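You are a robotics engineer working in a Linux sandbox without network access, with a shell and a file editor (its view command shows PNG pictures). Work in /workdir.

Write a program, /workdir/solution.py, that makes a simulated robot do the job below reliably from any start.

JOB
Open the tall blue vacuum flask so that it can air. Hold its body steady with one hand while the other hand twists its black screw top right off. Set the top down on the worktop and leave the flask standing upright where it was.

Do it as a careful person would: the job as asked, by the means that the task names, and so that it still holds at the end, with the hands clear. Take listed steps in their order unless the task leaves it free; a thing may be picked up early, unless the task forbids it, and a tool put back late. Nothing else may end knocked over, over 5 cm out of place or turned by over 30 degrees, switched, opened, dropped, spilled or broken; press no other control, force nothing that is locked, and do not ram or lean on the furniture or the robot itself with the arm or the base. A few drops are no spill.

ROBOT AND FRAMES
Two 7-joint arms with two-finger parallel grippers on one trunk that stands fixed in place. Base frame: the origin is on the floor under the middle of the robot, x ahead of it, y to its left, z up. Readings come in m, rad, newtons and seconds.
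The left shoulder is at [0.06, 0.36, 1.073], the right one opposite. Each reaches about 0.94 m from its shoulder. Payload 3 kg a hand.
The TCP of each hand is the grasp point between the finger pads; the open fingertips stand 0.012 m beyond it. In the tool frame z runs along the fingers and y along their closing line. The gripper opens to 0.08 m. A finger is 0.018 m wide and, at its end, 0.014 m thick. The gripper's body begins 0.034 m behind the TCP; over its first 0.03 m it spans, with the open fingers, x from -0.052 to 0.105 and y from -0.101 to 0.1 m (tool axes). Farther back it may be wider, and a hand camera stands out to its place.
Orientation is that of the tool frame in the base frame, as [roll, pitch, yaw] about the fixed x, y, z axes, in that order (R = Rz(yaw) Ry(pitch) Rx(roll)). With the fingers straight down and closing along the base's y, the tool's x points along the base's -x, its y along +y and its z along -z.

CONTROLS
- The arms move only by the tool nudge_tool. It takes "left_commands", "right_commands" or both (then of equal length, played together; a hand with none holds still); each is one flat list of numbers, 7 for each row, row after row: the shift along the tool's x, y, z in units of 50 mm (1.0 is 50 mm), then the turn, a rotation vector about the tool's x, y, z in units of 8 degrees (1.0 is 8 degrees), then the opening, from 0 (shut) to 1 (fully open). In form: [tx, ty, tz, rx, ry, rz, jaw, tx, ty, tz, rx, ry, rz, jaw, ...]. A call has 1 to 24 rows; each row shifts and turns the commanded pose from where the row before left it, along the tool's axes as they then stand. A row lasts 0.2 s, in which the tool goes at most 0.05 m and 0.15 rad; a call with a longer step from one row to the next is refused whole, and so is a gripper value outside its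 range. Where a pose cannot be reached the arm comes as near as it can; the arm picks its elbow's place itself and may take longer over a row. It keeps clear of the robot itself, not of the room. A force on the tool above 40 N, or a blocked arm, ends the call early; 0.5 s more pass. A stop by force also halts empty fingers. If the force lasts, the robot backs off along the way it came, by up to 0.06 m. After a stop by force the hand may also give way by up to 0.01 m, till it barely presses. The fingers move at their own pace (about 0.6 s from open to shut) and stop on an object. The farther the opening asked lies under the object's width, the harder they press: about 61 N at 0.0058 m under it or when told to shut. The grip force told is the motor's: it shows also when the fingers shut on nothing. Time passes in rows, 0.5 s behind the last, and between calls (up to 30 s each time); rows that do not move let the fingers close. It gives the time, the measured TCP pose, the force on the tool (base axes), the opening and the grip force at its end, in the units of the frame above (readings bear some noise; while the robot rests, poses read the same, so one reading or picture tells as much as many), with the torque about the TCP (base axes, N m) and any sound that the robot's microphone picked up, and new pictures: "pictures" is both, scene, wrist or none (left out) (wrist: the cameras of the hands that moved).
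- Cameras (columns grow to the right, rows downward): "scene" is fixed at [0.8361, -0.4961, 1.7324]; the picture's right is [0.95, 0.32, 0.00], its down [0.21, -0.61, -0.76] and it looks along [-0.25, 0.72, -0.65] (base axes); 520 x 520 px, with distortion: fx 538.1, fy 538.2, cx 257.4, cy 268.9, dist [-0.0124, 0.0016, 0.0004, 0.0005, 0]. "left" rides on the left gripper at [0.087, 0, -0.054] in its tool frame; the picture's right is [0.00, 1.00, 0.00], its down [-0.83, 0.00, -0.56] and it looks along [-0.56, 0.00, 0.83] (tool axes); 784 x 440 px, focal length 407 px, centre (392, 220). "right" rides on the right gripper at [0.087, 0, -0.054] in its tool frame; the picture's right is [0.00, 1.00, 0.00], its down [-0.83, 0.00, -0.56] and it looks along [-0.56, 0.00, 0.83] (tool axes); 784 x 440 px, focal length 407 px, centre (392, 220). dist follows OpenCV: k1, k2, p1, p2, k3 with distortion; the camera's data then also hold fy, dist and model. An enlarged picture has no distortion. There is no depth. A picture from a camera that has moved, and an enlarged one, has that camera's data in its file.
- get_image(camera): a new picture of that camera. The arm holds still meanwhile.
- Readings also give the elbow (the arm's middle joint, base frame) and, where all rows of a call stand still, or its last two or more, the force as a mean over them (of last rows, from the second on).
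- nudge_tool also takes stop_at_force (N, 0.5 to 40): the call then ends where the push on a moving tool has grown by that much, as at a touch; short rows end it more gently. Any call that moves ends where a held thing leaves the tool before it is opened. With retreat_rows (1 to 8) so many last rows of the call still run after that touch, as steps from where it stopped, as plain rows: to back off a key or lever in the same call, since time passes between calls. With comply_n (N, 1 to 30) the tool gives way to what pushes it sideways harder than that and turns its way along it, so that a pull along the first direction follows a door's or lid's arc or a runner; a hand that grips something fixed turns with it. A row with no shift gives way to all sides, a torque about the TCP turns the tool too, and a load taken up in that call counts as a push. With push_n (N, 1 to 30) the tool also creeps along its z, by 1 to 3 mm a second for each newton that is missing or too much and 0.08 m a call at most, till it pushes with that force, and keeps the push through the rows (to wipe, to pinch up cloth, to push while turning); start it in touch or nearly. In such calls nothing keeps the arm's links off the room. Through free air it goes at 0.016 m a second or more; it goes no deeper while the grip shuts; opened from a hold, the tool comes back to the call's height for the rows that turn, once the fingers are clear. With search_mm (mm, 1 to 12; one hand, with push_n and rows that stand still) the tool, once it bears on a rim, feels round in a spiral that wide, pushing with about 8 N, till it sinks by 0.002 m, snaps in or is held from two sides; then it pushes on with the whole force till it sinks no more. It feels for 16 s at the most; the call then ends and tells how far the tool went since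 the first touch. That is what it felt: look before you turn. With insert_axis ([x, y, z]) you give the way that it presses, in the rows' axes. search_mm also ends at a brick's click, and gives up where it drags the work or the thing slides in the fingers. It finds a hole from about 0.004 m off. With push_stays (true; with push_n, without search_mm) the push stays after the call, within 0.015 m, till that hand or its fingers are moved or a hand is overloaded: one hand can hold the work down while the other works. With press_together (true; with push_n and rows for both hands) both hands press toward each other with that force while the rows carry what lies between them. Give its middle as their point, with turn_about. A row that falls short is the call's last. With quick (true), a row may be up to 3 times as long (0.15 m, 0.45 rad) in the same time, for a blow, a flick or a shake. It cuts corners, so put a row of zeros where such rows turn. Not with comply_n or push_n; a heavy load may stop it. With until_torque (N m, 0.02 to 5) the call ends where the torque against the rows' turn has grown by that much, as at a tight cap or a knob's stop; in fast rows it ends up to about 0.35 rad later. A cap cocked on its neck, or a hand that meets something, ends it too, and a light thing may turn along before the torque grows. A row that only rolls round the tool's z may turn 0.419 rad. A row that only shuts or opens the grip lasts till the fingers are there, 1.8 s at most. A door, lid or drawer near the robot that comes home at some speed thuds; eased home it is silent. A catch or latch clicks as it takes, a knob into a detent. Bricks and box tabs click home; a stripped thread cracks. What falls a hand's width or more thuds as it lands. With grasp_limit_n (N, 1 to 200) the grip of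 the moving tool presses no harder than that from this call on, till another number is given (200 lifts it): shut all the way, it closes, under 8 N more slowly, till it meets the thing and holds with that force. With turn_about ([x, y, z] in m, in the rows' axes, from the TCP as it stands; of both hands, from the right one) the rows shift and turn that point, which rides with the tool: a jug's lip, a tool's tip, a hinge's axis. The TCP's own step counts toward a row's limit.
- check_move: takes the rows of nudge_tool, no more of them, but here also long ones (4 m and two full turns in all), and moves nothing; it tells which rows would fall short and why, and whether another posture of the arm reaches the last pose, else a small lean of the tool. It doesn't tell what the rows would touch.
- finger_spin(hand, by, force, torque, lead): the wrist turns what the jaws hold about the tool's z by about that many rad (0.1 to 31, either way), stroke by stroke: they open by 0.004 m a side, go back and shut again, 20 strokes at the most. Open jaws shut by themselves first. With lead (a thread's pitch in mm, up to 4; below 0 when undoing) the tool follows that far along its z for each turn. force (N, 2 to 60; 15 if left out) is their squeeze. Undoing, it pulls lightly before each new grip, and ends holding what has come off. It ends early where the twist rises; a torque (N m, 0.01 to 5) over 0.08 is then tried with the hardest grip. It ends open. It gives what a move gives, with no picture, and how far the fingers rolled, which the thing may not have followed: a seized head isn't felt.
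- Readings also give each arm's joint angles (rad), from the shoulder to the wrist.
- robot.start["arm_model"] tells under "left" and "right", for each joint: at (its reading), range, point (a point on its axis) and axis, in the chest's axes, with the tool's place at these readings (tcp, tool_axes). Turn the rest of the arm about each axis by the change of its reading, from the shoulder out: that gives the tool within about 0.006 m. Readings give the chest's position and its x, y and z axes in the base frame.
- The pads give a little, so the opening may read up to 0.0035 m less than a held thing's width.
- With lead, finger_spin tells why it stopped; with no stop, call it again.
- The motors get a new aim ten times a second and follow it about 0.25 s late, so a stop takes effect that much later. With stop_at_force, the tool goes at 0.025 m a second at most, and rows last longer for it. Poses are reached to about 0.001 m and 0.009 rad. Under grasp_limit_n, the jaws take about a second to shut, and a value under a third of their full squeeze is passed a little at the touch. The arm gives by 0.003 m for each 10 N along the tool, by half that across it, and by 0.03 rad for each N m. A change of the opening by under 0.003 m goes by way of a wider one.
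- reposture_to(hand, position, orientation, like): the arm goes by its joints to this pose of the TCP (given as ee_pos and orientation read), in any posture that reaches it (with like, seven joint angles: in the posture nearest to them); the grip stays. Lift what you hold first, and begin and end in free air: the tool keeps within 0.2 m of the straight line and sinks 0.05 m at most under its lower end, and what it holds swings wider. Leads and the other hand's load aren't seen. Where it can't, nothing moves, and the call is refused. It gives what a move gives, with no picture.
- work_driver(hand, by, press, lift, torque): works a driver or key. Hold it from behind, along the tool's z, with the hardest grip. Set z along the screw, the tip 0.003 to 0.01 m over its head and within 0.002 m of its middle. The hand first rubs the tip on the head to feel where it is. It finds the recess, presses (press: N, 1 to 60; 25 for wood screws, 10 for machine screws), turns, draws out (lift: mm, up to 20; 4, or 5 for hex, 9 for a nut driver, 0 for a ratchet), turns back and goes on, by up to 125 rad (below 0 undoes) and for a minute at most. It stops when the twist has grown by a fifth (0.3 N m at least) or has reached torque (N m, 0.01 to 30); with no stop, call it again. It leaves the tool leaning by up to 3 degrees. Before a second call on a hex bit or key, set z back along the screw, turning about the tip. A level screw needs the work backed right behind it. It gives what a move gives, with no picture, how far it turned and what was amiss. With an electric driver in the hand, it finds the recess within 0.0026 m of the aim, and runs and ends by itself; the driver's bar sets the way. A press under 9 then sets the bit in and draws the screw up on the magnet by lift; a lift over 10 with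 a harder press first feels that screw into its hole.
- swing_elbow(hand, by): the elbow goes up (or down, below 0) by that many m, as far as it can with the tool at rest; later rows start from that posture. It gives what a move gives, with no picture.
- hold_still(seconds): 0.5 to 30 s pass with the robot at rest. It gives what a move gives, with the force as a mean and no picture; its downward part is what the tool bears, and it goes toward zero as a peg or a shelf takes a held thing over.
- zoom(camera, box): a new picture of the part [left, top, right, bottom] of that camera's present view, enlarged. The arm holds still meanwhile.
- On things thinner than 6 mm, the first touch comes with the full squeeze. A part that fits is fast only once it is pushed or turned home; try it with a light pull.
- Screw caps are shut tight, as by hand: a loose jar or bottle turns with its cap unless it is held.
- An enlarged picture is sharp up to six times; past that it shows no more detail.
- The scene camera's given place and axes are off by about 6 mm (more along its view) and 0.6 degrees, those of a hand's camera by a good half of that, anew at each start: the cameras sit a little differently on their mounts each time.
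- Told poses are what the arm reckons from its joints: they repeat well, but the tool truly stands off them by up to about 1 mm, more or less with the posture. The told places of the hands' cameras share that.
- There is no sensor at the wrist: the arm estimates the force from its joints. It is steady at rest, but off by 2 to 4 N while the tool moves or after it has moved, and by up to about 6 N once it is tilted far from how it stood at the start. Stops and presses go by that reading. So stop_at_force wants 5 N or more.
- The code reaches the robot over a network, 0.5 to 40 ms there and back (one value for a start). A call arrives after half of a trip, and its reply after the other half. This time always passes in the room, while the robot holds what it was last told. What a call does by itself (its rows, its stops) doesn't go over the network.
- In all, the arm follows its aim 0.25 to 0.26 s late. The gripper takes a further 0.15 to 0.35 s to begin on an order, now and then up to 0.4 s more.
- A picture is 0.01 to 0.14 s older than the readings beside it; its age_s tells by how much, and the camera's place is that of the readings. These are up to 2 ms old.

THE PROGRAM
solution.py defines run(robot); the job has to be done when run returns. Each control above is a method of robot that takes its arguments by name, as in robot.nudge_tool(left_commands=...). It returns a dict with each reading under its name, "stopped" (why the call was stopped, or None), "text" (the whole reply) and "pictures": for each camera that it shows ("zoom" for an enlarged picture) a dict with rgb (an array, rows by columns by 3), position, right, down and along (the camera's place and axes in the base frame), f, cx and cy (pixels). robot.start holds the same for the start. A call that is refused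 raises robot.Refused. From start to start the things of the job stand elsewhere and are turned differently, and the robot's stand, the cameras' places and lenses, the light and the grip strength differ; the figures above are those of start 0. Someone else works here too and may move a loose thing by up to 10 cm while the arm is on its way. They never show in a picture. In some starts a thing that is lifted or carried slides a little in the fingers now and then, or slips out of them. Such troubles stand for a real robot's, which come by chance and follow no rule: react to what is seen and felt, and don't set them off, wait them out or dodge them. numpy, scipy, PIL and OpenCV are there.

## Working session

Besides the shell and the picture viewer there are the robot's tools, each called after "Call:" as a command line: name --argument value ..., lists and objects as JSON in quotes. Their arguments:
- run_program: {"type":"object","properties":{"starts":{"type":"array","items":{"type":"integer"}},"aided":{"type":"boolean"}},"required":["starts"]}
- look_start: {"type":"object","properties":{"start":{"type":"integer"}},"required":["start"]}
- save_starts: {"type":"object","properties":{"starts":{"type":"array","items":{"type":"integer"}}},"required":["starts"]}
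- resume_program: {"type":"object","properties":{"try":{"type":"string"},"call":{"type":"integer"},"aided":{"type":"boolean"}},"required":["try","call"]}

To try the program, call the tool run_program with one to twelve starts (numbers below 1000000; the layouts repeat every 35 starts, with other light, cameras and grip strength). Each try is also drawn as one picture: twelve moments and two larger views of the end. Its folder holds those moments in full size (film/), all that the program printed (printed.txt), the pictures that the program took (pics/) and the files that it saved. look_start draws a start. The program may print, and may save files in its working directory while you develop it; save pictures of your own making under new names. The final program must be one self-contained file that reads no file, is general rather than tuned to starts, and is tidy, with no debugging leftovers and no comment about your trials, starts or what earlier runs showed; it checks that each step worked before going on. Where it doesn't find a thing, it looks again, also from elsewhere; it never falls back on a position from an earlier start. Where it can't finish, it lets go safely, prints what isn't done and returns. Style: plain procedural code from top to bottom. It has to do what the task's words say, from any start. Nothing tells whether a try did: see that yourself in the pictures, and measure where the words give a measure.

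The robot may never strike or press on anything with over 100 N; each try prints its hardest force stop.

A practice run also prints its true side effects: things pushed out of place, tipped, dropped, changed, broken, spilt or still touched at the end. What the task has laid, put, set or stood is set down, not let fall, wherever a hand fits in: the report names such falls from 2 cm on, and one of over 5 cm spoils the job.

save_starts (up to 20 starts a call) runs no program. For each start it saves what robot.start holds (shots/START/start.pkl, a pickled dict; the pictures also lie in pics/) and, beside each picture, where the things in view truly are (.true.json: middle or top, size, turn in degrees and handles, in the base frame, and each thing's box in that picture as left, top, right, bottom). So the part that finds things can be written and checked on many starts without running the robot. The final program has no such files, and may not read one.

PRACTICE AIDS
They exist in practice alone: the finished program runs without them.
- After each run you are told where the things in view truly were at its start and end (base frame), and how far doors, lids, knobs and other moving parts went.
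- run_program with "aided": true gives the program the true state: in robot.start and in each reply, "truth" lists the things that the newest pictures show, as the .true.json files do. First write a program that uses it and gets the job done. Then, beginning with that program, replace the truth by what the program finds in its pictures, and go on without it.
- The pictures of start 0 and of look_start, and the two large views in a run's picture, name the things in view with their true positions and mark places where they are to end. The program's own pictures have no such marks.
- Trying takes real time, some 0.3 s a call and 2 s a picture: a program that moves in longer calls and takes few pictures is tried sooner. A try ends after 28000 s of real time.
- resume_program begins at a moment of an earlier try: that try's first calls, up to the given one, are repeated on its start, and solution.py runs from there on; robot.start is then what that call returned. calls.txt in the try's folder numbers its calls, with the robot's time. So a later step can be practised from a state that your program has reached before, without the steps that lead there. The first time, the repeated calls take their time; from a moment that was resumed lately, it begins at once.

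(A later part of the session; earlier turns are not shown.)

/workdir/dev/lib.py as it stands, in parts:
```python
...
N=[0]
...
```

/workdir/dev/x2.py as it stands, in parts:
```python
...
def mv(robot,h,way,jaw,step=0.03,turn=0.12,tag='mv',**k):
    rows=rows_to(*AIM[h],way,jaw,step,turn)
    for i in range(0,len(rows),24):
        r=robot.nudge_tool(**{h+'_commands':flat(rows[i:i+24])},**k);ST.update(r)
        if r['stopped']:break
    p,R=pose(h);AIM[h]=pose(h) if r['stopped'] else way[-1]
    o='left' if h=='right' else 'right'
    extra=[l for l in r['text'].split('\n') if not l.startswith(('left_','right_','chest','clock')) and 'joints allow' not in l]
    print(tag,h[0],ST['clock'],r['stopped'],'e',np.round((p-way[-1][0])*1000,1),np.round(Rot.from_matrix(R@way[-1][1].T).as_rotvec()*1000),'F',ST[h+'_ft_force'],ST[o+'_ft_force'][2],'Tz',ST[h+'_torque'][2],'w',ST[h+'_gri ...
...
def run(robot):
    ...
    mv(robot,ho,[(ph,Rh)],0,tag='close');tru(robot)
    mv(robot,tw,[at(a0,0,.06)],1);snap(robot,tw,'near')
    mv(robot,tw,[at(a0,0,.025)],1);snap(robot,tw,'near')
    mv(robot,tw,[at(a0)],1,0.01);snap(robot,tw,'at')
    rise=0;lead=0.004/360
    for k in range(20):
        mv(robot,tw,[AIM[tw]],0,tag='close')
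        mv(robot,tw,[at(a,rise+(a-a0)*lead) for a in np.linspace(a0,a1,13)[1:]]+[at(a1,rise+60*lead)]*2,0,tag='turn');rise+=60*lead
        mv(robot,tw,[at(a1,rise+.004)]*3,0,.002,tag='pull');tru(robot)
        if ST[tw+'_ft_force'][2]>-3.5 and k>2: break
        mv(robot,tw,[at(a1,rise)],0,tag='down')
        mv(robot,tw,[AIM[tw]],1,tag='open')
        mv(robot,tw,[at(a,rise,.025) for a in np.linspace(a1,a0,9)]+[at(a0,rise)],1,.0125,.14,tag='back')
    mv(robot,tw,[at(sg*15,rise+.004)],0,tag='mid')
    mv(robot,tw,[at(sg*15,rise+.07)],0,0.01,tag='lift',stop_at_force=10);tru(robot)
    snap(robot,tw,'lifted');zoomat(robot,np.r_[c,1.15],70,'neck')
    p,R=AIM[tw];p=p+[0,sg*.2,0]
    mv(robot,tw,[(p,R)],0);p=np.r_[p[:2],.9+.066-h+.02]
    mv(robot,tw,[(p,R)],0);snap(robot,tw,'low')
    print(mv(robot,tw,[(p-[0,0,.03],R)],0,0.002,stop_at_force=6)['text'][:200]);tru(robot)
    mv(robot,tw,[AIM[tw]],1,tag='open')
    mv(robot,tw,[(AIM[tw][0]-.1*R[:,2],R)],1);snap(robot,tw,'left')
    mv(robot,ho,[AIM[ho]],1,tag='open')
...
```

View /workdir/dev/a.png

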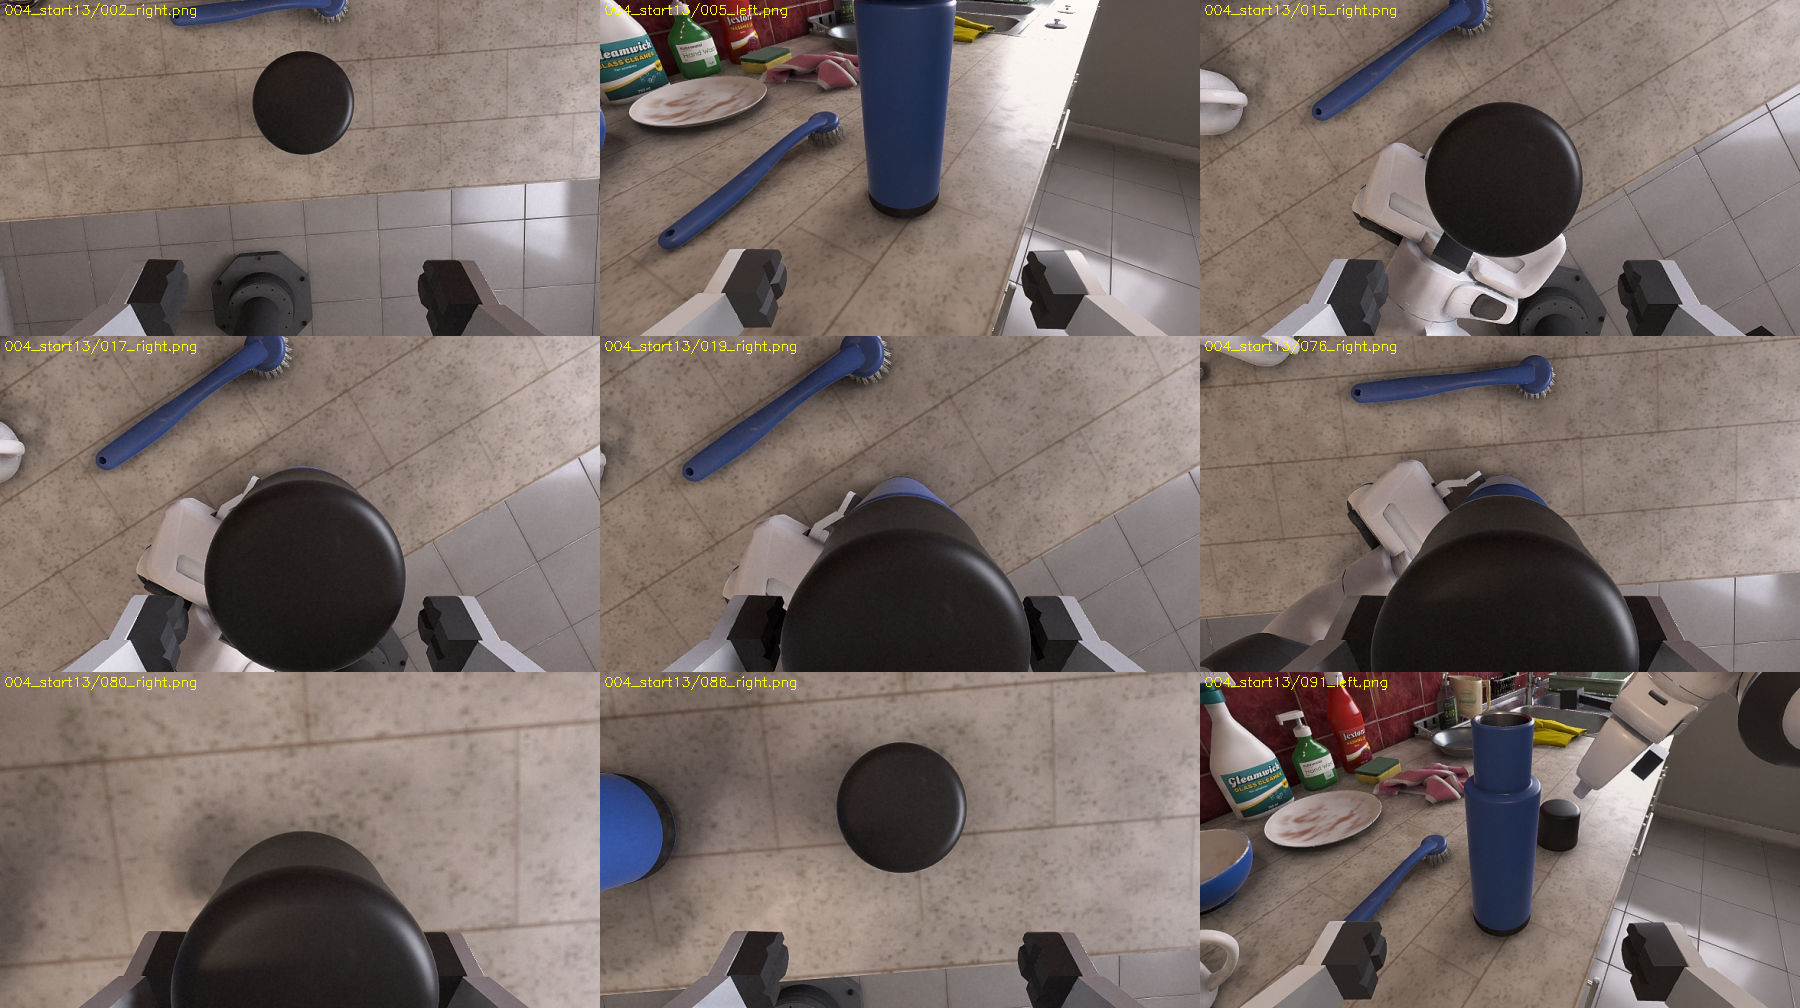

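View /workdir/dev/b.png

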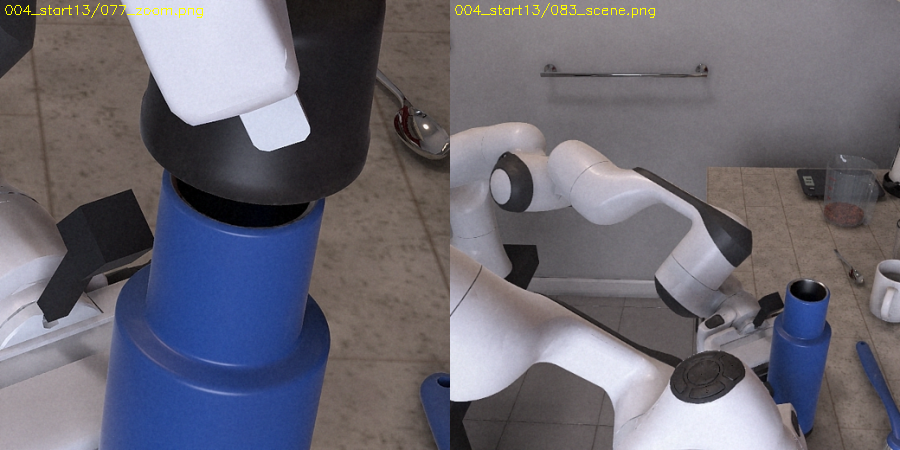

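```bash
cd /workdir; cat > dev/f1.py <<'E'
import cv2,numpy as np,pickle
s=pickle.load(open('runs/003_start0/snap_01_left_far.pkl','rb'));im=s['r']['pictures']['left']['rgb']
g=cv2.GaussianBlur(im.mean(2).astype(np.float32),(0,0),.7)
out=[]
for x0 in (140,520):
    c=cv2.resize(g[320:440,x0:x0+120],None,fx=6,fy=6,interpolation=cv2.INTER_CUBIC)
    m=(c<78).astype(np.uint8);cs,_=cv2.findContours(m,0,1);k=max(cs,key=cv2.contourArea);a=cv2.approxPolyDP(k,3,True)
    print(np.round((a[:,0]+.5)/6-.5+[x0,320],1).tolist())
    v=cv2.resize(im[320:440,x0:x0+120],None,fx=6,fy=6,interpolation=cv2.INTER_CUBIC);cv2.polylines(v,[a],True,(0,255,0),1);out.append(v)
cv2.imwrite('dev/a.png',np.hstack(out)[...,::-1])
for i in range(0,35,4):
    p=pickle.load(open(f'shots/{i}/start.pkl','rb'))
    from scipy.spatial.transform import Rotation as Rot
    for h in ('left','right'):
        c=p['pictures'][h];R=Rot.from_euler('xyz',p[h+'_orientation']).as_matrix()
        print(i,h,c['f'],c['cx'],c['cy'],np.round(R.T@(c['position']-p[h+'_ee_pos']),4),np.round(R.T@c['along'],3),np.round(R.T@c['right'],3),'dist' in c)
E
python3 dev/f1.py
```

```text
[[188.4, 333.8], [186.6, 335.9], [183.9, 337.2], [177.9, 349.9], [170.1, 363.2], [164.1, 375.9], [156.2, 389.8], [157.1, 390.4], [161.2, 390.1], [162.4, 391.2], [185.4, 434.1], [187.6, 434.6], [218.9, 433.8], [219.8, 433.2], [221.9, 428.1], [223.2, 422.4], [228.6, 408.6], [225.9, 399.4], [234.8, 390.9], [238.9, 377.1], [239.6, 362.9], [237.8, 355.4], [231.2, 349.9], [233.2, 342.4], [231.6, 337.6], [227.9, 334.2], [197.4, 333.2]]
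[[593.9, 336.1], [587.6, 335.6], [550.2, 336.8], [547.1, 343.9], [548.9, 351.4], [543.1, 356.1], [541.8, 359.4], [540.8, 364.8], [540.8, 373.1], [542.1, 382.6], [545.1, 392.9], [553.8, 400.9], [551.1, 409.9], [558.6, 433.6], [559.9, 435.2], [592.9, 436.2], [595.4, 437.9], [617.2, 395.2], [619.2, 393.4], [623.1, 392.8], [596.9, 340.1]]
0 left 407.2 392.0 220.0 [ 0.0866  0.0004 -0.0542] [-0.562 -0.002  0.827] [-0.001  1.     0.002] False
0 right 407.2 392.0 220.0 [ 0.0857  0.0007 -0.054 ] [-0.561 -0.001  0.828] [0.    1.    0.001] False
4 left 407.2 392.0 220.0 [ 0.0869  0.     -0.054 ] [-0.563  0.001  0.826] [ 0.  1. -0.] False
4 right 407.2 392.0 220.0 [ 0.0863  0.0004 -0.0539] [-0.563 -0.001  0.827] [-0.     1.     0.001] False
8 left 407.2 392.0 220.0 [ 0.0869 -0.0004 -0.0543] [-0.562 -0.     0.827] [0.001 1.    0.001] False
8 right 407.2 392.0 220.0 [ 0.0874  0.0004 -0.0536] [-0.562  0.     0.827] [-0.  1. -0.] False
12 left 407.2 392.0 220.0 [ 0.0866 -0.0004 -0.0542] [-0.562 -0.     0.827] [-0.003  1.    -0.002] False
12 right 407.2 392.0 220.0 [ 0.0872 -0.0003 -0.0537] [-0.562  0.001  0.827] [-0.002  1.    -0.002] False
16 left 407.2 392.0 220.0 [ 0.0869 -0.0001 -0.0542] [-0.563  0.003  0.827] [ 0.003  1.    -0.001] False
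16 right 407.2 392.0 220.0 [ 0.0863  0.0005 -0.0541] [-0.562  0.003  0.827] [ 0.003  1.    -0.002] False
20 left 407.2 392.0 220.0 [ 0.0865  0.0004 -0.0542] [-0.562 -0.001  0.827] [0.    1.    0.001] False
20 right 407.2 392.0 220.0 [ 0.086   0.0003 -0.0537] [-0.562 -0.     0.827] [-0.  1.  0.] False
24 left 407.2 392.0 220.0 [ 0.0865  0.0001 -0.0538] [-0.562  0.001  0.827] [-0.     1.    -0.001] False
24 right 407.2 392.0 220.0 [ 0.0866 -0.0005 -0.0537] [-0.561  0.001  0.828] [-0.     1.    -0.001] False
28 left 407.2 392.0 220.0 [ 0.0865  0.0001 -0.0542] [-0.562  0.     0.827] [-0.001  1.    -0.001] False
28 right 407.2 392.0 220.0 [ 0.0874  0.0001 -0.0538] [-0.562  0.001  0.827] [-0.001  1.    -0.002] False
32 left 407.2 392.0 220.0 [ 0.0864 -0.0001 -0.054 ] [-0.563  0.001  0.827] [ 0.001  1.    -0.   ] False
32 right 407.2 392.0 220.0 [ 0.0871  0.0005 -0.0537] [-0.562 -0.     0.827] [0.001 1.    0.   ] False
```

View /workdir/dev/a.png

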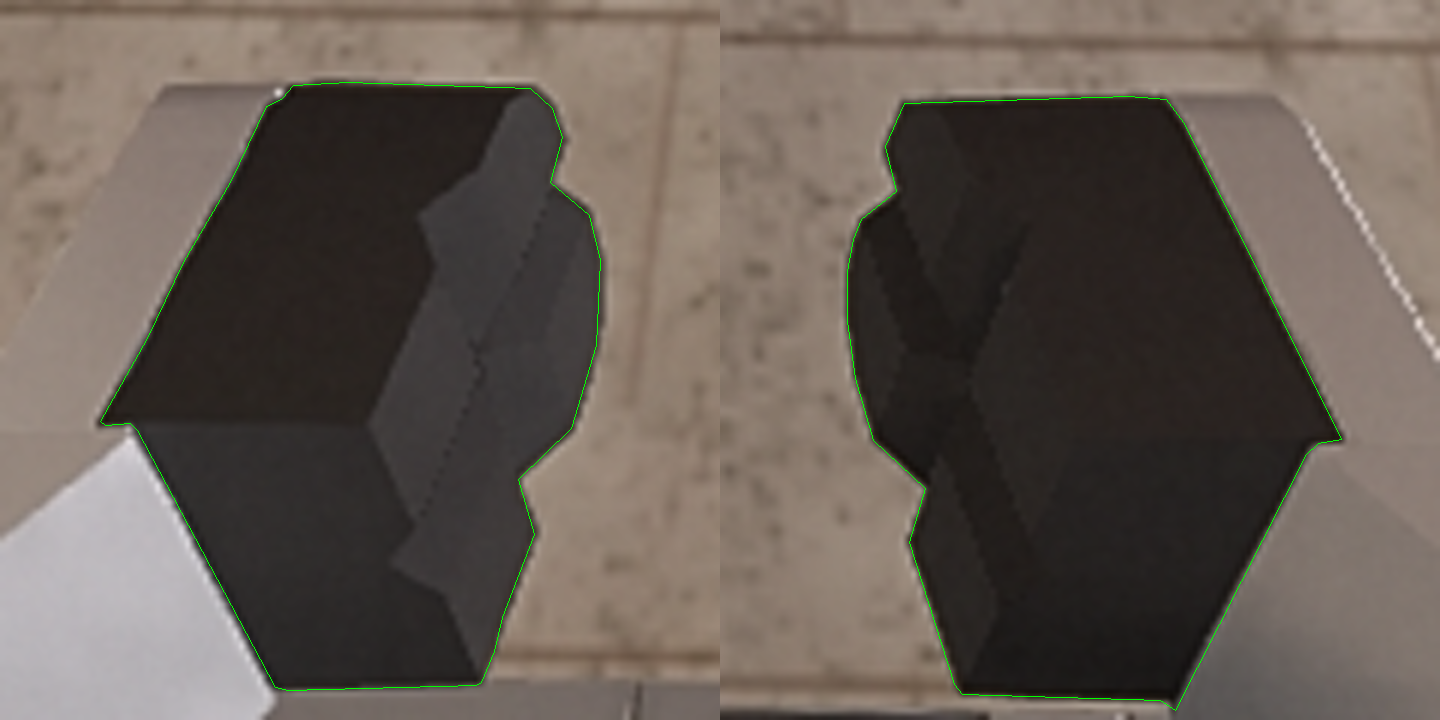

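```bash
cd /workdir; cat > dev/v0.py <<'E'
import cv2, numpy as np
from scipy.ndimage import map_coordinates
from scipy.optimize import least_squares
from scipy.spatial.transform import Rotation
def axes_of(pic): return np.array([pic['right'],pic['down'],pic['along']]).T
def pixels(pic,local): return local[...,:2]/np.maximum(local[...,2:],1e-3)*pic['f']+[pic['cx']-.5,pic['cy']-.5]
def project(pic,P): return pixels(pic,(P-pic['position'])@axes_of(pic))
def sample(im,uv): return map_coordinates(im,[uv[...,1],uv[...,0]],order=1,cval=np.nan)
def darkness(pic): return -np.log(cv2.GaussianBlur(pic['rgb'].astype(np.float32).mean(2),(0,0),.8)+60)
def blueness(pic):
    r,g,b=np.moveaxis(cv2.GaussianBlur(pic['rgb'].astype(np.float32),(0,0),1.),2,0)
    return (b-r)/(b+r+15)
def along_polygon(uv,P,gap):
    nxt=np.roll(np.arange(len(uv)),-1);side=uv[nxt]-uv;L=np.linalg.norm(side,axis=1)+1e-9
    s=np.r_[0,np.cumsum(L)];at=np.arange(gap/2,s[-1],gap);i=np.searchsorted(s,at)-1;t=((at-s[i])/L[i])[:,None]
    n=side[i,::-1]*[1,-1]/L[i,None]*np.sign(cv2.contourArea(uv.astype(np.float32),True))
    return uv[i]+t*side[i],n,P[i]+t*(P[nxt[i]]-P[i])
E
cat > dev/f2.py <<'E'
from v0 import *
import pickle
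np.set_printoptions(precision=2,suppress=True,linewidth=150)
T=np.array([(204.5,335,161),(161,335.2,161),(157,343.2,157),(158.8,350.7,158.8),(152.6,355.8,152.6),(150.6,364,150.6),(151.3,378,151.3),(155.2,392,155.2),(164,400.2,164),(161.3,409.3,161.3),(170,434.4,170),(204.5,435.6,170),(228.7,391.8,188),(233.5,391.3,188)])
d=407.2*.04/T[:,2];PAD=np.c_[T[:,0]*d/407.2,(T[:,1]-219.5)*d/407.2,d]
def cal(pic):
    im=darkness(pic);P=[];N=[]
    for s in (-1,1):
        p=PAD*[s,1,1];_,n,q=along_polygon(pixels(pic,p),p,4);P.append(q);N.append(n)
    P=np.vstack(P);N=np.vstack(N)
    def score(X,w):
        uv=pixels(pic,P+X[:,None,:3]+X[:,None,3:]*np.cross([0,0,1],P))
        return np.nan_to_num(np.tanh((sample(im,uv-w*N)-sample(im,uv+w*N))/.4)).mean(1)
    x=np.zeros(4)
    for st,n,w,nr in ((.001,8,4,0),(.0004,3,2,2),(.0001,3,1,2)):
        g=np.arange(-n,n+1)*st;X=x+np.stack(np.meshgrid(g,g,g*1.5,np.arange(-nr,nr+1)*st*15),-1).reshape(-1,4);s=score(X,w);x=X[s.argmax()]
    return x,s.max()
A=[]
for i in range(35):
    S=pickle.load(open(f'../shots/{i}/start.pkl','rb'))
    o=[np.r_[x*1000,s] for x,s in (cal(S['pictures'][h]) for h in ('left','right'))];A+=o
    if i<14:print(i,*o)
A=np.array(A);print(A.mean(0),A.std(0),A.min(0),A.max(0))
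import glob
for f in sorted(glob.glob('../runs/00[34]*/snap*[t]_[fpn]*.pkl')):
    s=pickle.load(open(f,'rb'));h,pic=list(s['r']['pictures'].items())[0];x,sc=cal(pic)
    R=Rotation.from_euler('xyz',s['st'][h+'_orientation']).as_matrix()
    print(f[-40:],x*1000,round(sc,2),1000*R.T@(pic['position']-s['st'][h+'_ee_pos']))
print(np.round((PAD+A.mean(0)[:3]*[0,1,1]/1000)*1000,1).tolist()); print(s['r'].keys())
E
cd dev; python3 f2.py
```

```text
0 [-0.2   0.    0.    6.    0.53] [-0.2   2.6  -1.5  -4.5   0.49]
1 [ 0.    1.7   5.7  -3.    0.61] [ 2.7   3.4   1.2  -4.5   0.52]
2 [ 1.9  1.1 -8.7 -3.   0.4] [-1.    0.4  -2.25 -1.5   0.44]
3 [ 0.    1.5  -4.35  3.    0.37] [-2.    2.7  -2.85 -4.5   0.53]
4 [ 1.3  -2.9  -2.25  1.5   0.64] [-1.3   3.1  -5.1   3.    0.45]
5 [-1.6  -1.1  -8.4   3.    0.45] [-1.8   2.3   3.15 -3.    0.6 ]
6 [ 0.8   2.   -3.45  0.    0.27] [-2.1   0.1  -5.1   4.5   0.47]
7 [-0.3   1.2  -3.3  10.5   0.45] [-0.7  -1.5  -3.6  -3.    0.57]
8 [ 0.9   3.5  -0.6   4.5   0.43] [ 0.2   2.1  -3.   -3.    0.45]
9 [ 0.7   0.5  -0.3   9.    0.42] [ 3.4 -1.  -5.4  1.5  0.5]
10 [-1.8   2.3  -0.45  0.    0.59] [-1.9   1.5  -7.35  1.5   0.44]
11 [ -3.    -1.9  -10.65  -4.5    0.48] [ 4.5  -0.1  -2.7   0.    0.52]
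12 [-1.5  -1.2   1.95  4.5   0.66] [-0.5  -0.5  -5.4   1.5   0.53]
13 [ 1.5  -2.5  -2.25  4.5   0.75] [1.1  1.4  0.45 1.5  0.63]
[ 0.25  1.09 -2.64  0.84  0.49] [2.14 1.85 4.35 4.35 0.11] [ -6.2   -2.9  -14.25  -9.     0.23] [ 6.8   5.3   6.15 12.    0.75]
../runs/003_start0/snap_01_left_far.pkl [-0.1  0.   0.   6. ] 0.81 [ 86.97  -0.3  -53.81]
../runs/003_start0/snap_02_right_far.pkl [-0.2  2.7 -1.5 -4.5] 0.62 [ 87.07  -0.05 -52.87]
../runs/003_start0/snap_03_right_pre.pkl [-0.2  2.7 -1.5 -4.5] 0.63 [ 86.73   0.32 -52.74]
./runs/003_start0/snap_04_right_near.pkl [-0.2  2.7 -1.5 -4.5] 0.61 [ 86.91  -0.15 -52.84]
../runs/003_start0/snap_07_left_near.pkl [-0.1  0.   0.   6. ] 0.78 [ 87.04  -0.23 -53.84]
./runs/004_start13/snap_01_right_far.pkl [1.3  1.4  0.45 3.  ] 0.61 [ 86.82   0.8  -53.64]
../runs/004_start13/snap_02_left_far.pkl [ 1.6 -2.6 -2.4  4.5] 0.74 [ 87.3    0.1  -53.35]
../runs/004_start13/snap_03_left_pre.pkl [ 1.5  -2.5  -2.25  3.  ] 0.67 [ 86.96  -0.08 -53.41]
./runs/004_start13/snap_04_left_near.pkl [ 1.5 -2.6 -2.4  3. ] 0.73 [ 87.16  -0.11 -53.41]
/runs/004_start13/snap_05_right_near.pkl [1.3  1.4  0.45 3.  ] 0.61 [ 87.18   0.47 -53.46]
/runs/004_start13/snap_06_right_near.pkl [1.3  1.4  0.45 3.  ] 0.58 [ 86.99   0.7  -53.78]
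[[50.8, 29.8, 98.5], [40.0, 29.8, 98.5], [40.0, 32.6, 101.1], [40.0, 34.1, 99.9], [40.0, 36.8, 104.1], [40.0, 39.5, 105.5], [40.0, 43.0, 105.0], [40.0, 45.6, 102.3], [40.0, 45.2, 96.7], [40.0, 48.2, 98.3], [40.0, 51.7, 93.2], [48.1, 51.9, 93.2], [48.7, 37.8, 84.0], [49.7, 37.6, 84.0]]
dict_keys(['stopped', 'text', 'taken', 'truth', 'pictures'])
```

```bash
cd /workdir; cat > dev/quiet.py <<'E'
import builtins
def print(*a):
    with open('log.txt','a') as f: builtins.print(*a,file=f)
E
sed -i "s/AIM\[h\]=pose(h) if r\['stopped'\] else/AIM[h]=pose(h) if r['stopped'] or tag=='open' else/; s/tag='pull');tru(robot)/tag='pull')/; s/rise+.07)/rise+.075)/" dev/x2.py
cat dev/quiet.py dev/lib.py dev/x2.py > solution.py
```

```text
(no output)
```

Call:
run_program --starts '[9,4,19,16,18,11,6,22]' --aided true

```text
start 9: the program ran to its end; ended at 117 s after 73 calls; force stops 0; side effects: none; picture: runs/005_start9/film.png
truly, at the start (base frame, m): vacuum flask middle [0.89, 0.021, 1.026], turned 176.0 degrees
truly, at the end (base frame, m): vacuum flask middle [0.89, 0.022, 1.026], turned 176.0 degrees; flask cup middle [0.893, 0.222, 0.933], turned -157.0 degrees; teaspoon middle [0.97, 0.19, 0.907], turned -80.0 degrees; measuring jug middle [1.015, 0.4, 0.972], turned -70.0 degrees; mug middle [1.01, 0.03, 0.947], turned -120.0 degrees; dish brush middle [0.94, -0.18, 0.92], turned -90.0 degrees; tumbler middle [1.11, 0.22, 0.946], turned -90.0 degrees; kitchen scale tare button middle [0.949, 0.535, 0.919], slid to -0.0 (shut 0.0, open 0.002); top drawer unit drawer middle [0.951, 0.468, 0.778], slid to 0.0 (shut 0.0, open 0.595); dial middle [1.16, 0.11, 0.948], turned to 0.0 degrees (shut 0.0, open 355.0); kitchen timer middle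 [1.16, 0.11, 0.917], turned -90.0 degrees; pan cupboard drawer middle [0.95, -0.083, 0.777], slid to 0.0 (shut 0.0, open 0.595); kitchen scale middle [1.035, 0.59, 0.909], turned -90.0 degrees
truly, parts that move: pan cupboard drawer slides from 0 (shut) to 595 (open) mm: 0 at the start, 0 to 0 on the way, 0 at the end; dial turns from 0 (shut) to 355 (open) degrees: 0 at the start, 0 to 0 on the way, 0 at the end; kitchen scale tare button slides from 0 (shut) to 2 (open) mm: -0 at the start, -0 to -0 on the way, -0 at the end; top drawer unit drawer slides from 0 (shut) to 595 (open) mm: 0 at the start, 0 to 0 on the way, 0 at the end; switch turns from 0 (shut) to 14 (open) degrees: 0 at the start, 0 to 0 on the way, 0 at the end

start 4: the program ran to its end; ended at 104 s after 67 calls; force stops 0; side effects: none; picture: runs/005_start4/film.png
truly, at the start (base frame, m): vacuum flask middle [0.691, 0.005, 1.026], turned 97.0 degrees; flask cup middle [0.691, 0.005, 1.132], turned 97.0 degrees
truly, at the end (base frame, m): vacuum flask middle [0.691, 0.005, 1.026], turned 96.0 degrees; flask cup middle [0.693, 0.205, 0.933], turned 68.0 degrees; teaspoon middle [0.97, 0.19, 0.907], turned -80.0 degrees; dish brush middle [0.94, -0.18, 0.92], turned -90.0 degrees; measuring jug middle [1.015, 0.4, 0.972], turned -70.0 degrees; mug middle [1.01, 0.03, 0.947], turned -120.0 degrees
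truly, parts that move: pan cupboard drawer slides from 0 (shut) to 595 (open) mm: 0 at the start, 0 to 0 on the way, 0 at the end; top drawer unit drawer slides from 0 (shut) to 595 (open) mm: 0 at the start, 0 to 0 on the way, 0 at the end

start 19: the program ran to its end; ended at 100 s after 67 calls; force stops 0; side effects: none; picture: runs/005_start19/film.png
truly, at the start (base frame, m): vacuum flask middle [0.671, 0.169, 1.026], turned -97.0 degrees; flask cup middle [0.671, 0.169, 1.132], turned -97.0 degrees
truly, at the end (base frame, m): vacuum flask middle [0.671, 0.169, 1.026], turned -97.0 degrees; flask cup middle [0.67, 0.369, 0.933], turned -123.0 degrees; measuring jug middle [0.965, 0.45, 0.972], turned -70.0 degrees; teaspoon middle [0.92, 0.24, 0.907], turned -80.0 degrees; kitchen scale tare button middle [0.899, 0.585, 0.919], slid to -0.0 (shut 0.0, open 0.002); dish brush middle [0.89, -0.13, 0.92], turned -90.0 degrees; top drawer unit drawer middle [0.901, 0.518, 0.778], slid to 0.0 (shut 0.0, open 0.595); mug middle [0.96, 0.08, 0.947], turned -120.0 degrees; tumbler middle [1.06, 0.27, 0.946], turned -90.0 degrees
truly, parts that move: pan cupboard drawer slides from 0 (shut) to 595 (open) mm: 0 at the start, 0 to 0 on the way, 0 at the end; top drawer unit drawer slides from 0 (shut) to 595 (open) mm: 0 at the start, 0 to 0 on the way, 0 at the end; kitchen scale tare button slides from 0 (shut) to 2 (open) mm: -0 at the start, -0 to -0 on the way, -0 at the end

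start 16: the program ran to its end; ended at 118 s after 73 calls; force stops 0; side effects: none; picture: runs/005_start16/film.png
truly, at the start (base frame, m): vacuum flask middle [0.794, -0.208, 1.026], turned 57.0 degrees
truly, at the end (base frame, m): vacuum flask middle [0.794, -0.209, 1.026], turned 67.0 degrees; flask cup middle [0.793, -0.406, 0.933], turned 84.0 degrees; dish brush middle [0.94, -0.23, 0.92], turned -90.0 degrees; mug middle [1.01, -0.02, 0.947], turned -120.0 degrees; dish cloth middle [1.111, -0.531, 0.914], its own corners [[1.072, -0.5, 0.901], [1.028, -0.575, 0.902], [1.194, -0.602, 0.901], [1.203, -0.432, 0.904]], 29% lying open; pan cupboard drawer middle [0.95, -0.133, 0.777], slid to 0.0 (shut 0.0, open 0.595)
truly, parts that move: pan cupboard drawer slides from 0 (shut) to 595 (open) mm: 0 at the start, 0 to 0 on the way, 0 at the end

start 18: the program ran to its end; ended at 103 s after 67 calls; force stops 0; side effects: none; picture: runs/005_start18/film.png
truly, at the start (base frame, m): vacuum flask middle [0.785, 0.178, 1.026], turned 14.0 degrees; flask cup middle [0.785, 0.178, 1.132], turned 14.0 degrees
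truly, at the end (base frame, m): vacuum flask middle [0.784, 0.179, 1.026], turned 12.0 degrees; flask cup middle [0.786, 0.379, 0.933], turned -18.0 degrees; measuring jug middle [1.065, 0.45, 0.972], turned -70.0 degrees; teaspoon middle [1.02, 0.24, 0.907], turned -80.0 degrees; kitchen scale tare button middle [0.999, 0.585, 0.919], slid to -0.0 (shut 0.0, open 0.002); top drawer unit drawer middle [1.001, 0.517, 0.778], slid to 0.0 (shut 0.0, open 0.595); dish brush middle [0.99, -0.13, 0.92], turned -90.0 degrees; mug middle [1.06, 0.08, 0.947], turned -120.0 degrees
truly, parts that move: pan cupboard drawer slides from 0 (shut) to 595 (open) mm: 0 at the start, 0 to 0 on the way, 0 at the end; kitchen scale tare button slides from 0 (shut) to 2 (open) mm: -0 at the start, -0 to -0 on the way, -0 at the end; top drawer unit drawer slides from 0 (shut) to 595 (open) mm: 0 at the start, 0 to 0 on the way, 0 at the end; second drawer unit drawer slides from 0 (shut) to 595 (open) mm: 0 at the start, 0 to 0 on the way, 0 at the end

start 11: the program ran to its end; ended at 100 s after 67 calls; force stops 0; side effects: none; picture: runs/005_start11/film.png
truly, at the start (base frame, m): vacuum flask middle [0.703, -0.204, 1.026], turned -63.0 degrees; flask cup middle [0.703, -0.204, 1.132], turned -63.0 degrees
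truly, at the end (base frame, m): vacuum flask middle [0.703, -0.204, 1.026], turned -64.0 degrees; flask cup middle [0.703, -0.404, 0.933], turned -96.0 degrees; dish brush middle [0.94, -0.18, 0.92], turned -90.0 degrees
truly, parts that move: pan cupboard drawer slides from 0 (shut) to 595 (open) mm: 0 at the start, 0 to 0 on the way, 0 at the end; store cupboard drawer slides from 0 (shut) to 595 (open) mm: 0 at the start, 0 to 0 on the way, 0 at the end

start 6: the program ran to its end; ended at 113 s after 73 calls; force stops 1, the hardest at 57 N; side effects: none; picture: runs/005_start6/film.png
truly, at the start (base frame, m): vacuum flask middle [0.716, 0.088, 1.026], turned 32.0 degrees; flask cup middle [0.716, 0.088, 1.132], turned 32.0 degrees
truly, at the end (base frame, m): vacuum flask middle [0.717, 0.088, 1.026], turned 39.0 degrees; flask cup middle [0.717, 0.088, 1.136], turned 59.0 degrees; dish brush middle [0.94, -0.18, 0.92], turned -90.0 degrees; teaspoon middle [0.97, 0.19, 0.907], turned -80.0 degrees
truly, parts that move: pan cupboard drawer slides from 0 (shut) to 595 (open) mm: 0 at the start, 0 to 0 on the way, 0 at the end

start 22: the program ran to its end; ended at 106 s after 67 calls; force stops 0; side effects: none; picture: runs/005_start22/film.png
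truly, at the start (base frame, m): vacuum flask middle [0.836, -0.045, 1.026], turned 127.0 degrees; flask cup middle [0.836, -0.045, 1.132], turned 127.0 degrees
truly, at the end (base frame, m): vacuum flask middle [0.836, -0.047, 1.026], turned 127.0 degrees; flask cup middle [0.836, -0.244, 0.933], turned 94.0 degrees; dish brush middle [0.99, -0.18, 0.92], turned -90.0 degrees; pan cupboard drawer middle [1.0, -0.084, 0.777], slid to 0.0 (shut 0.0, open 0.595); teaspoon middle [1.02, 0.19, 0.907], turned -80.0 degrees; mug middle [1.06, 0.03, 0.947], turned -120.0 degrees
truly, parts that move: pan cupboard drawer slides from 0 (shut) to 595 (open) mm: 0 at the start, 0 to 0 on the way, 0 at the end
```

```bash
cd /workdir; tail -22 runs/005_start6/log.txt | cut -c1-330 | head -12; for s in 6 9 16 4 19 11; do echo $s; grep -E "^(turn|pull)" runs/005_start$s/log.txt | sed -E 's/ +/ /g' | awk '{printf "%s\n",$0}' | python3 -c "
import sys,re
o=[]
for l in sys.stdin:
    b=re.findall(r'\[([^\]]*)\]',l);o.append((float(b[0].split()[2]),float(b[2].split(',')[2]),float(b[1].split()[2]),b[-1]))
print([(round(4+o[i+1][0]-o[i][0],1),o[i][1],o[i+1][1],o[i][2]) for i in range(0,len(o),2)],o[-2][3])
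"; done
```

```text
close l 91.2 None e [ 0.1  0.5 -0.3] [ 1. -2.  5.] F [0.3, 0.2, -1.3] -0.5 Tz 0.1 w 0.0723 
turn l 94.6 None e [-0.1  1.1 -0.9] [-0. -3.  1.] F [1.0, 0.4, -0.1] -0.5 Tz -0.04 w 0.0723 [0.672, 0.309, -0.255, 1.562, -0.253, 0.993, -2.251]
pull l 96.1 None e [-0.2  1.  -1.4] [-1. -2.  1.] F [0.7, 0.3, -1.5] -0.6 Tz -0.06 w 0.0723 
mid l 97.4 None e [ 0.2  0.8 -1.2] [1. 2. 2.] F [1.2, 3.0, -1.8] -0.5 Tz -0.03 w 0.0723 
lift l 100.7 None e [ 0.1  0.8 -1. ] [1. 2. 4.] F [0.4, 2.3, 1.8] -0.3 Tz -0.05 w 0.0732 
     TRUE [([0.716, 0.089, 1.027], 39.0, 0), ([0.716, 0.09, 1.151], 75.0, 2)]
mv l 101.9 stopped in row 4 (left hand): the held thing left the tool; the commanded pose is now the measured one e [   0.4 -145.8   -0.3] [1. 0. 7.] F [0.3, 3.6, 1.0] -0.3 Tz -0.09 w 0.0 [0.48, 0.175, -0.154, 1.576, -0.072, 0.988, -2.906] stopped in row 4 (left hand): the held thing left the tool; the commanded pose is now the 
mv l 103.6 stopped in row 6 (left hand): the force on the tool passed its limit at 57 N (the readings are from after the stop); the commanded pose is now the measured one e [  1.2 -83.4 161.2] [-88.  -7.  -4.] F [1.0, 1.4, -0.1] 1.9 Tz 0.04 w 0.0002 [0.361, 0.138, -0.14, 1.887, 0.091, 0.682, -3.087] stops so far: 1, the hardest 
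mv l 104.9 stopped in row 4 (left hand): the force on the tool changed by as much as was asked; the commanded pose now lies on the row's line, as far along as the tool got e [  0.5 -84.3 192.3] [-80. -17.  -5.] F [-0.3, 1.9, 0.9] 0.3 Tz 0.07 w 0.0 [0.363, 0.133, -0.138, 1.894, 0.079, 0.668, -3.082] stops so far: 1, the hardest a
clock: 104.9
left_ee_pos: [0.7149, 0.2039, 1.1318]
left_orientation: [3.056, -0.44, -0.101]
6
[(0.5, 1.9, -6.9, -1.0), (1.0, 2.4, -5.9, -4.0), (1.0, -0.8, -6.5, -6.0), (0.6, 2.7, -7.2, -4.0), (0.9, 0.7, -6.0, -0.0), (0.7, 2.3, -6.5, 2.0), (3.5, -0.1, -1.5, 1.0)] 0.672, 0.309, -0.255, 1.562, -0.253, 0.993, -2.251
9
[(1.9, -1.1, -9.1, 0.0), (2.1, -0.1, -9.6, -2.0), (1.8, -0.7, -8.1, 1.0), (1.9, -1.5, -9.3, -1.0), (2.1, 0.1, -9.2, -2.0), (1.6, -1.3, -8.8, 2.0), (3.7, -1.3, -2.2, -3.0)] 0.59, 1.005, -0.272, 0.632, -0.627, 0.895, -2.035
16
[(0.6, 2.7, -6.6, -1.0), (0.8, 4.3, -5.8, -2.0), (0.8, 3.1, -5.1, -1.0), (0.7, 2.9, -6.4, -4.0), (1.1, 0.7, -7.2, -4.0), (1.2, 0.2, -6.9, 1.0), (3.6, -0.4, -0.4, -1.0)] -0.372, 0.419, 0.663, 1.552, -0.141, 0.775, -3.395
4
[(0.5, 1.5, -7.1, -4.0), (0.6, 1.5, -7.6, 2.0), (0.9, -0.5, -6.8, -7.0), (0.8, 1.9, -6.7, 2.0), (1.1, -0.4, -7.3, -3.0), (3.0, 0.8, -2.6, 1.0)] 0.744, 0.346, -0.197, 1.51, -0.295, 0.993, -2.229
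19
[(1.5, -0.5, -8.3, -2.0), (1.8, -0.8, -9.1, 6.0), (1.6, -1.4, -9.6, -1.0), (0.8, -0.3, -5.7, 5.0), (1.9, -0.6, -8.1, 6.0), (4.5, 0.3, -1.6, 0.0)] 0.34, 0.113, 0.017, 1.784, -0.264, 1.035, -2.243
11
[(1.7, -1.1, -8.8, -2.0), (1.8, -1.4, -9.9, -2.0), (2.4, -3.6, -8.3, -0.0), (1.9, -1.6, -9.4, -2.0), (1.9, -3.2, -8.7, 1.0), (3.6, -0.6, -2.5, 0.0)] -0.077, 0.145, 0.311, 1.775, 0.072, 0.929, -3.505
```

```bash
cd /workdir; cat >> dev/v0.py <<'E'
PAD=np.array([[50.8, 29.8, 98.5], [40.0, 29.8, 98.5], [40.0, 32.6, 101.1], [40.0, 34.1, 99.9], [40.0, 36.8, 104.1], [40.0, 39.5, 105.5], [40.0, 43.0, 105.0], [40.0, 45.6, 102.3], [40.0, 45.2, 96.7], [40.0, 48.2, 98.3], [40.0, 51.7, 93.2], [48.1, 51.9, 93.2], [48.7, 37.8, 84.0], [49.7, 37.6, 84.0]])/1000
def cal(pic):
    im=darkness(pic);P=[];N=[]
    for s in (-1,1):
        p=PAD*[s,1,1];_,n,q=along_polygon(pixels(pic,p),p,4);P.append(q);N.append(n)
    P=np.vstack(P);N=np.vstack(N)
    def score(X,w):
        uv=pixels(pic,P+X[:,None,:3]+X[:,None,3:]*np.cross([0,0,1],P))
        return np.nan_to_num(np.tanh((sample(im,uv-w*N)-sample(im,uv+w*N))/.4)).mean(1)
    x=np.zeros(4)
    for st,n,w,nr in ((.001,9,4,0),(.0004,3,2,2),(.0001,3,1,2)):
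        g=np.arange(-n,n+1)*st;X=x+np.stack(np.meshgrid(g,g,g*2,np.arange(-nr,nr+1)*st*15),-1).reshape(-1,4);s=score(X,w);x=X[s.argmax()]
    return x,s.max()
def corrected(pic,x):
    A=axes_of(pic)@Rotation.from_rotvec([0,0,-x[3]]).as_matrix()
    return dict(pic,position=pic['position']-A@x[:3],right=A[:,0],down=A[:,1],along=A[:,2])
def solid(prof):
    a=np.linspace(0,2*np.pi,90,endpoint=False)
    return np.vstack([np.c_[r*np.cos(a),r*np.sin(a),np.full(90,z)] for r,z in prof])
def outline(pic,P,gap=5):
    uv=project(pic,P);i=cv2.convexHull(uv.astype(np.float32),returnPoints=False)[:,0]
    w=1/((P[i]-pic['position'])@pic['along'])[:,None]
    u,n,q=along_polygon(uv[i],np.c_[P[i]*w,w],gap)
    return u,n,q[:,:3]/q[:,3:]
def edges(im,uv,n,reach):
    t=np.arange(-reach-1.5,reach+1.6,.5);v=sample(im,uv[:,None]+t[:,None]*n[:,None])
    d=np.nan_to_num(v[:,:-6]-v[:,6:]);k=d.argmax(1)
    return t[3:-3][k],d.max(1)
def fit(pic,im,shape,c,thr,zs,keep=None):
    c0=c=np.array(c,float)
    for reach in (25,10,4,3):
        uv,n,P=outline(pic,shape+c);off,st=edges(im,uv,n,reach)
        vis=np.isfinite(sample(im,uv))
        if keep: vis&=keep(P-c)
        ok=vis&(st>thr);tg=(uv+off[:,None]*n)[ok];Q=P[ok]-c
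        r=least_squares(lambda x:np.r_[((project(pic,Q+x)-tg)*n[ok]).sum(1),(x[2]-c0[2])/zs*np.ones(20)],c,loss='cauchy',f_scale=max(1,reach/5),x_scale=.001);c=r.x
    res=r.fun[:-20]
    return c,(np.abs(res)<1.5).sum()/vis.sum(),tg,res,Q
E
cat > dev/f3.py <<'E'
from v0 import *
import pickle,glob,os
np.set_printoptions(precision=1,suppress=True,linewidth=190)
if not os.path.exists('D.pkl'):
    D=[];M={}
    for f in sorted(glob.glob('../runs/00[345]*/snap*t_*.pkl')):
        s=pickle.load(open(f,'rb'));h,pic=list(s['r']['pictures'].items())[0];k=(f.split('/')[2],h)
        if k not in M:M[k]=cal(pic)[0]
        T={t['name']:t for t in s['r']['truth']}
        R=Rotation.from_euler('xyz',s['st'][h+'_orientation']).as_matrix()
        D.append(dict(run=k[0],h=h,tag=f.split('_')[-1][:-4],pic=corrected(pic,M[k]),T=T,tw=R[2,2]<-.3,R=R,p=np.array(s['st'][h+'_ee_pos'])))
    pickle.dump(D,open('D.pkl','wb'))
D=pickle.load(open('D.pkl','rb'))
def cap(rt,rc): return [(.037,0),(.037,.01)]+[(rt-rc+rc*np.cos(a),.066-rc+rc*np.sin(a)) for a in np.linspace(0,np.pi/2,5)]
if __name__=='__main__':
  for rt,rc in ((.033,.006),(.0335,.006),(.034,.006),(.034,.008),(.0345,.008),(.034,.01)):
    E=[]
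    for d in D:
        if d['tw'] and d['tag'] in('far','near','at') and 'flask cup' in d['T']:
            t=np.r_[d['T']['flask cup']['centre'][:2],1.099]
            c,q,*_=fit(d['pic'],darkness(d['pic']),solid(cap(rt,rc)),t,.08,1);y=d['R'][:,1];e=(c-t)*1000
            E.append([e@y,e@np.cross([0,0,1],y),e[2],q*100])
    print(rt,rc,np.mean(E,0),np.std(E,0))
  for r in (.036,.0365,.037):
    E=[]
    for d in D:
        if not d['tw'] and d['tag'] in('far','pre','near'):
            t=np.r_[d['T']['vacuum flask']['centre'][:2],.9]
            c,q,*_=fit(d['pic'],blueness(d['pic']),solid([(r,.012),(r,.192)]),t,.04,.0003,lambda P:(P[:,2]>.02)&(P[:,2]<.185));y=d['R'][:,1];e=(c-t)*1000
            E.append([e@y,e@np.cross([0,0,1],y),q*100])
    print(r,np.mean(E,0),np.std(E,0))
  print(np.reshape(E,(-1,9)))
E
cd dev; time python3 f3.py
```

```text
0.033 0.006 [ 0.2  0.4  3.8 83.4] [ 0.6  1.1  1.7 15.4]
0.0335 0.006 [ 0.2  0.3  2.  87.3] [ 0.6  0.8  1.4 13.7]
0.034 0.006 [ 0.3  0.2  0.4 88.3] [ 0.6  0.7  1.7 13.3]
0.034 0.008 [ 0.3  0.1  1.6 89.7] [ 0.6  0.7  0.6 10.5]
0.0345 0.008 [ 0.3  0.  -0.  88.3] [ 0.6  0.7  1.5 12.2]
0.034 0.01 [ 0.2  0.1  3.3 89.8] [0.6 0.7 0.7 9.7]
0.036 [ 0.2 -7.8 95.1] [0.8 1.9 4.8]
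0.0365 [ 0.2 -5.3 95. ] [0.8 1.3 4.9]
0.037 [ 0.2 -2.9 95.6] [0.8 1.  4.1]
[[  0.9  -3.8 100.    1.1  -3.7 100.    1.1  -2.7 100. ]
 [  1.6  -2.8  96.7   0.8  -3.   97.2   0.2  -2.8  95.2]
 [  0.5  -0.4  91.6  -0.1  -1.9  98.1   0.3  -2.3  94.1]
 [ -0.3  -3.9  85.6  -0.5  -3.6  90.1  -0.2  -2.5  92.3]
 [  1.2  -3.1 100.    0.8  -3.2 100.    1.1  -2.2  96.9]
 [  0.4  -1.3  98.9  -0.2  -2.7  98.2  -0.4  -2.5  92.2]
 [ -1.4  -5.6  91.3  -1.4  -5.2  85.   -1.7  -4.   92.2]
 [  1.1  -3.  100.    0.9  -2.8 100.    0.5  -2.3  97.4]
 [  0.7  -2.2  98.9   0.4  -2.7  98.2   0.2  -2.2  94. ]
 [ -0.5  -3.4  95.7  -0.4  -3.2  93.6  -0.3  -3.   96. ]]
real	0m8.193s
user	0m7.761s
sys	0m0.489s
```

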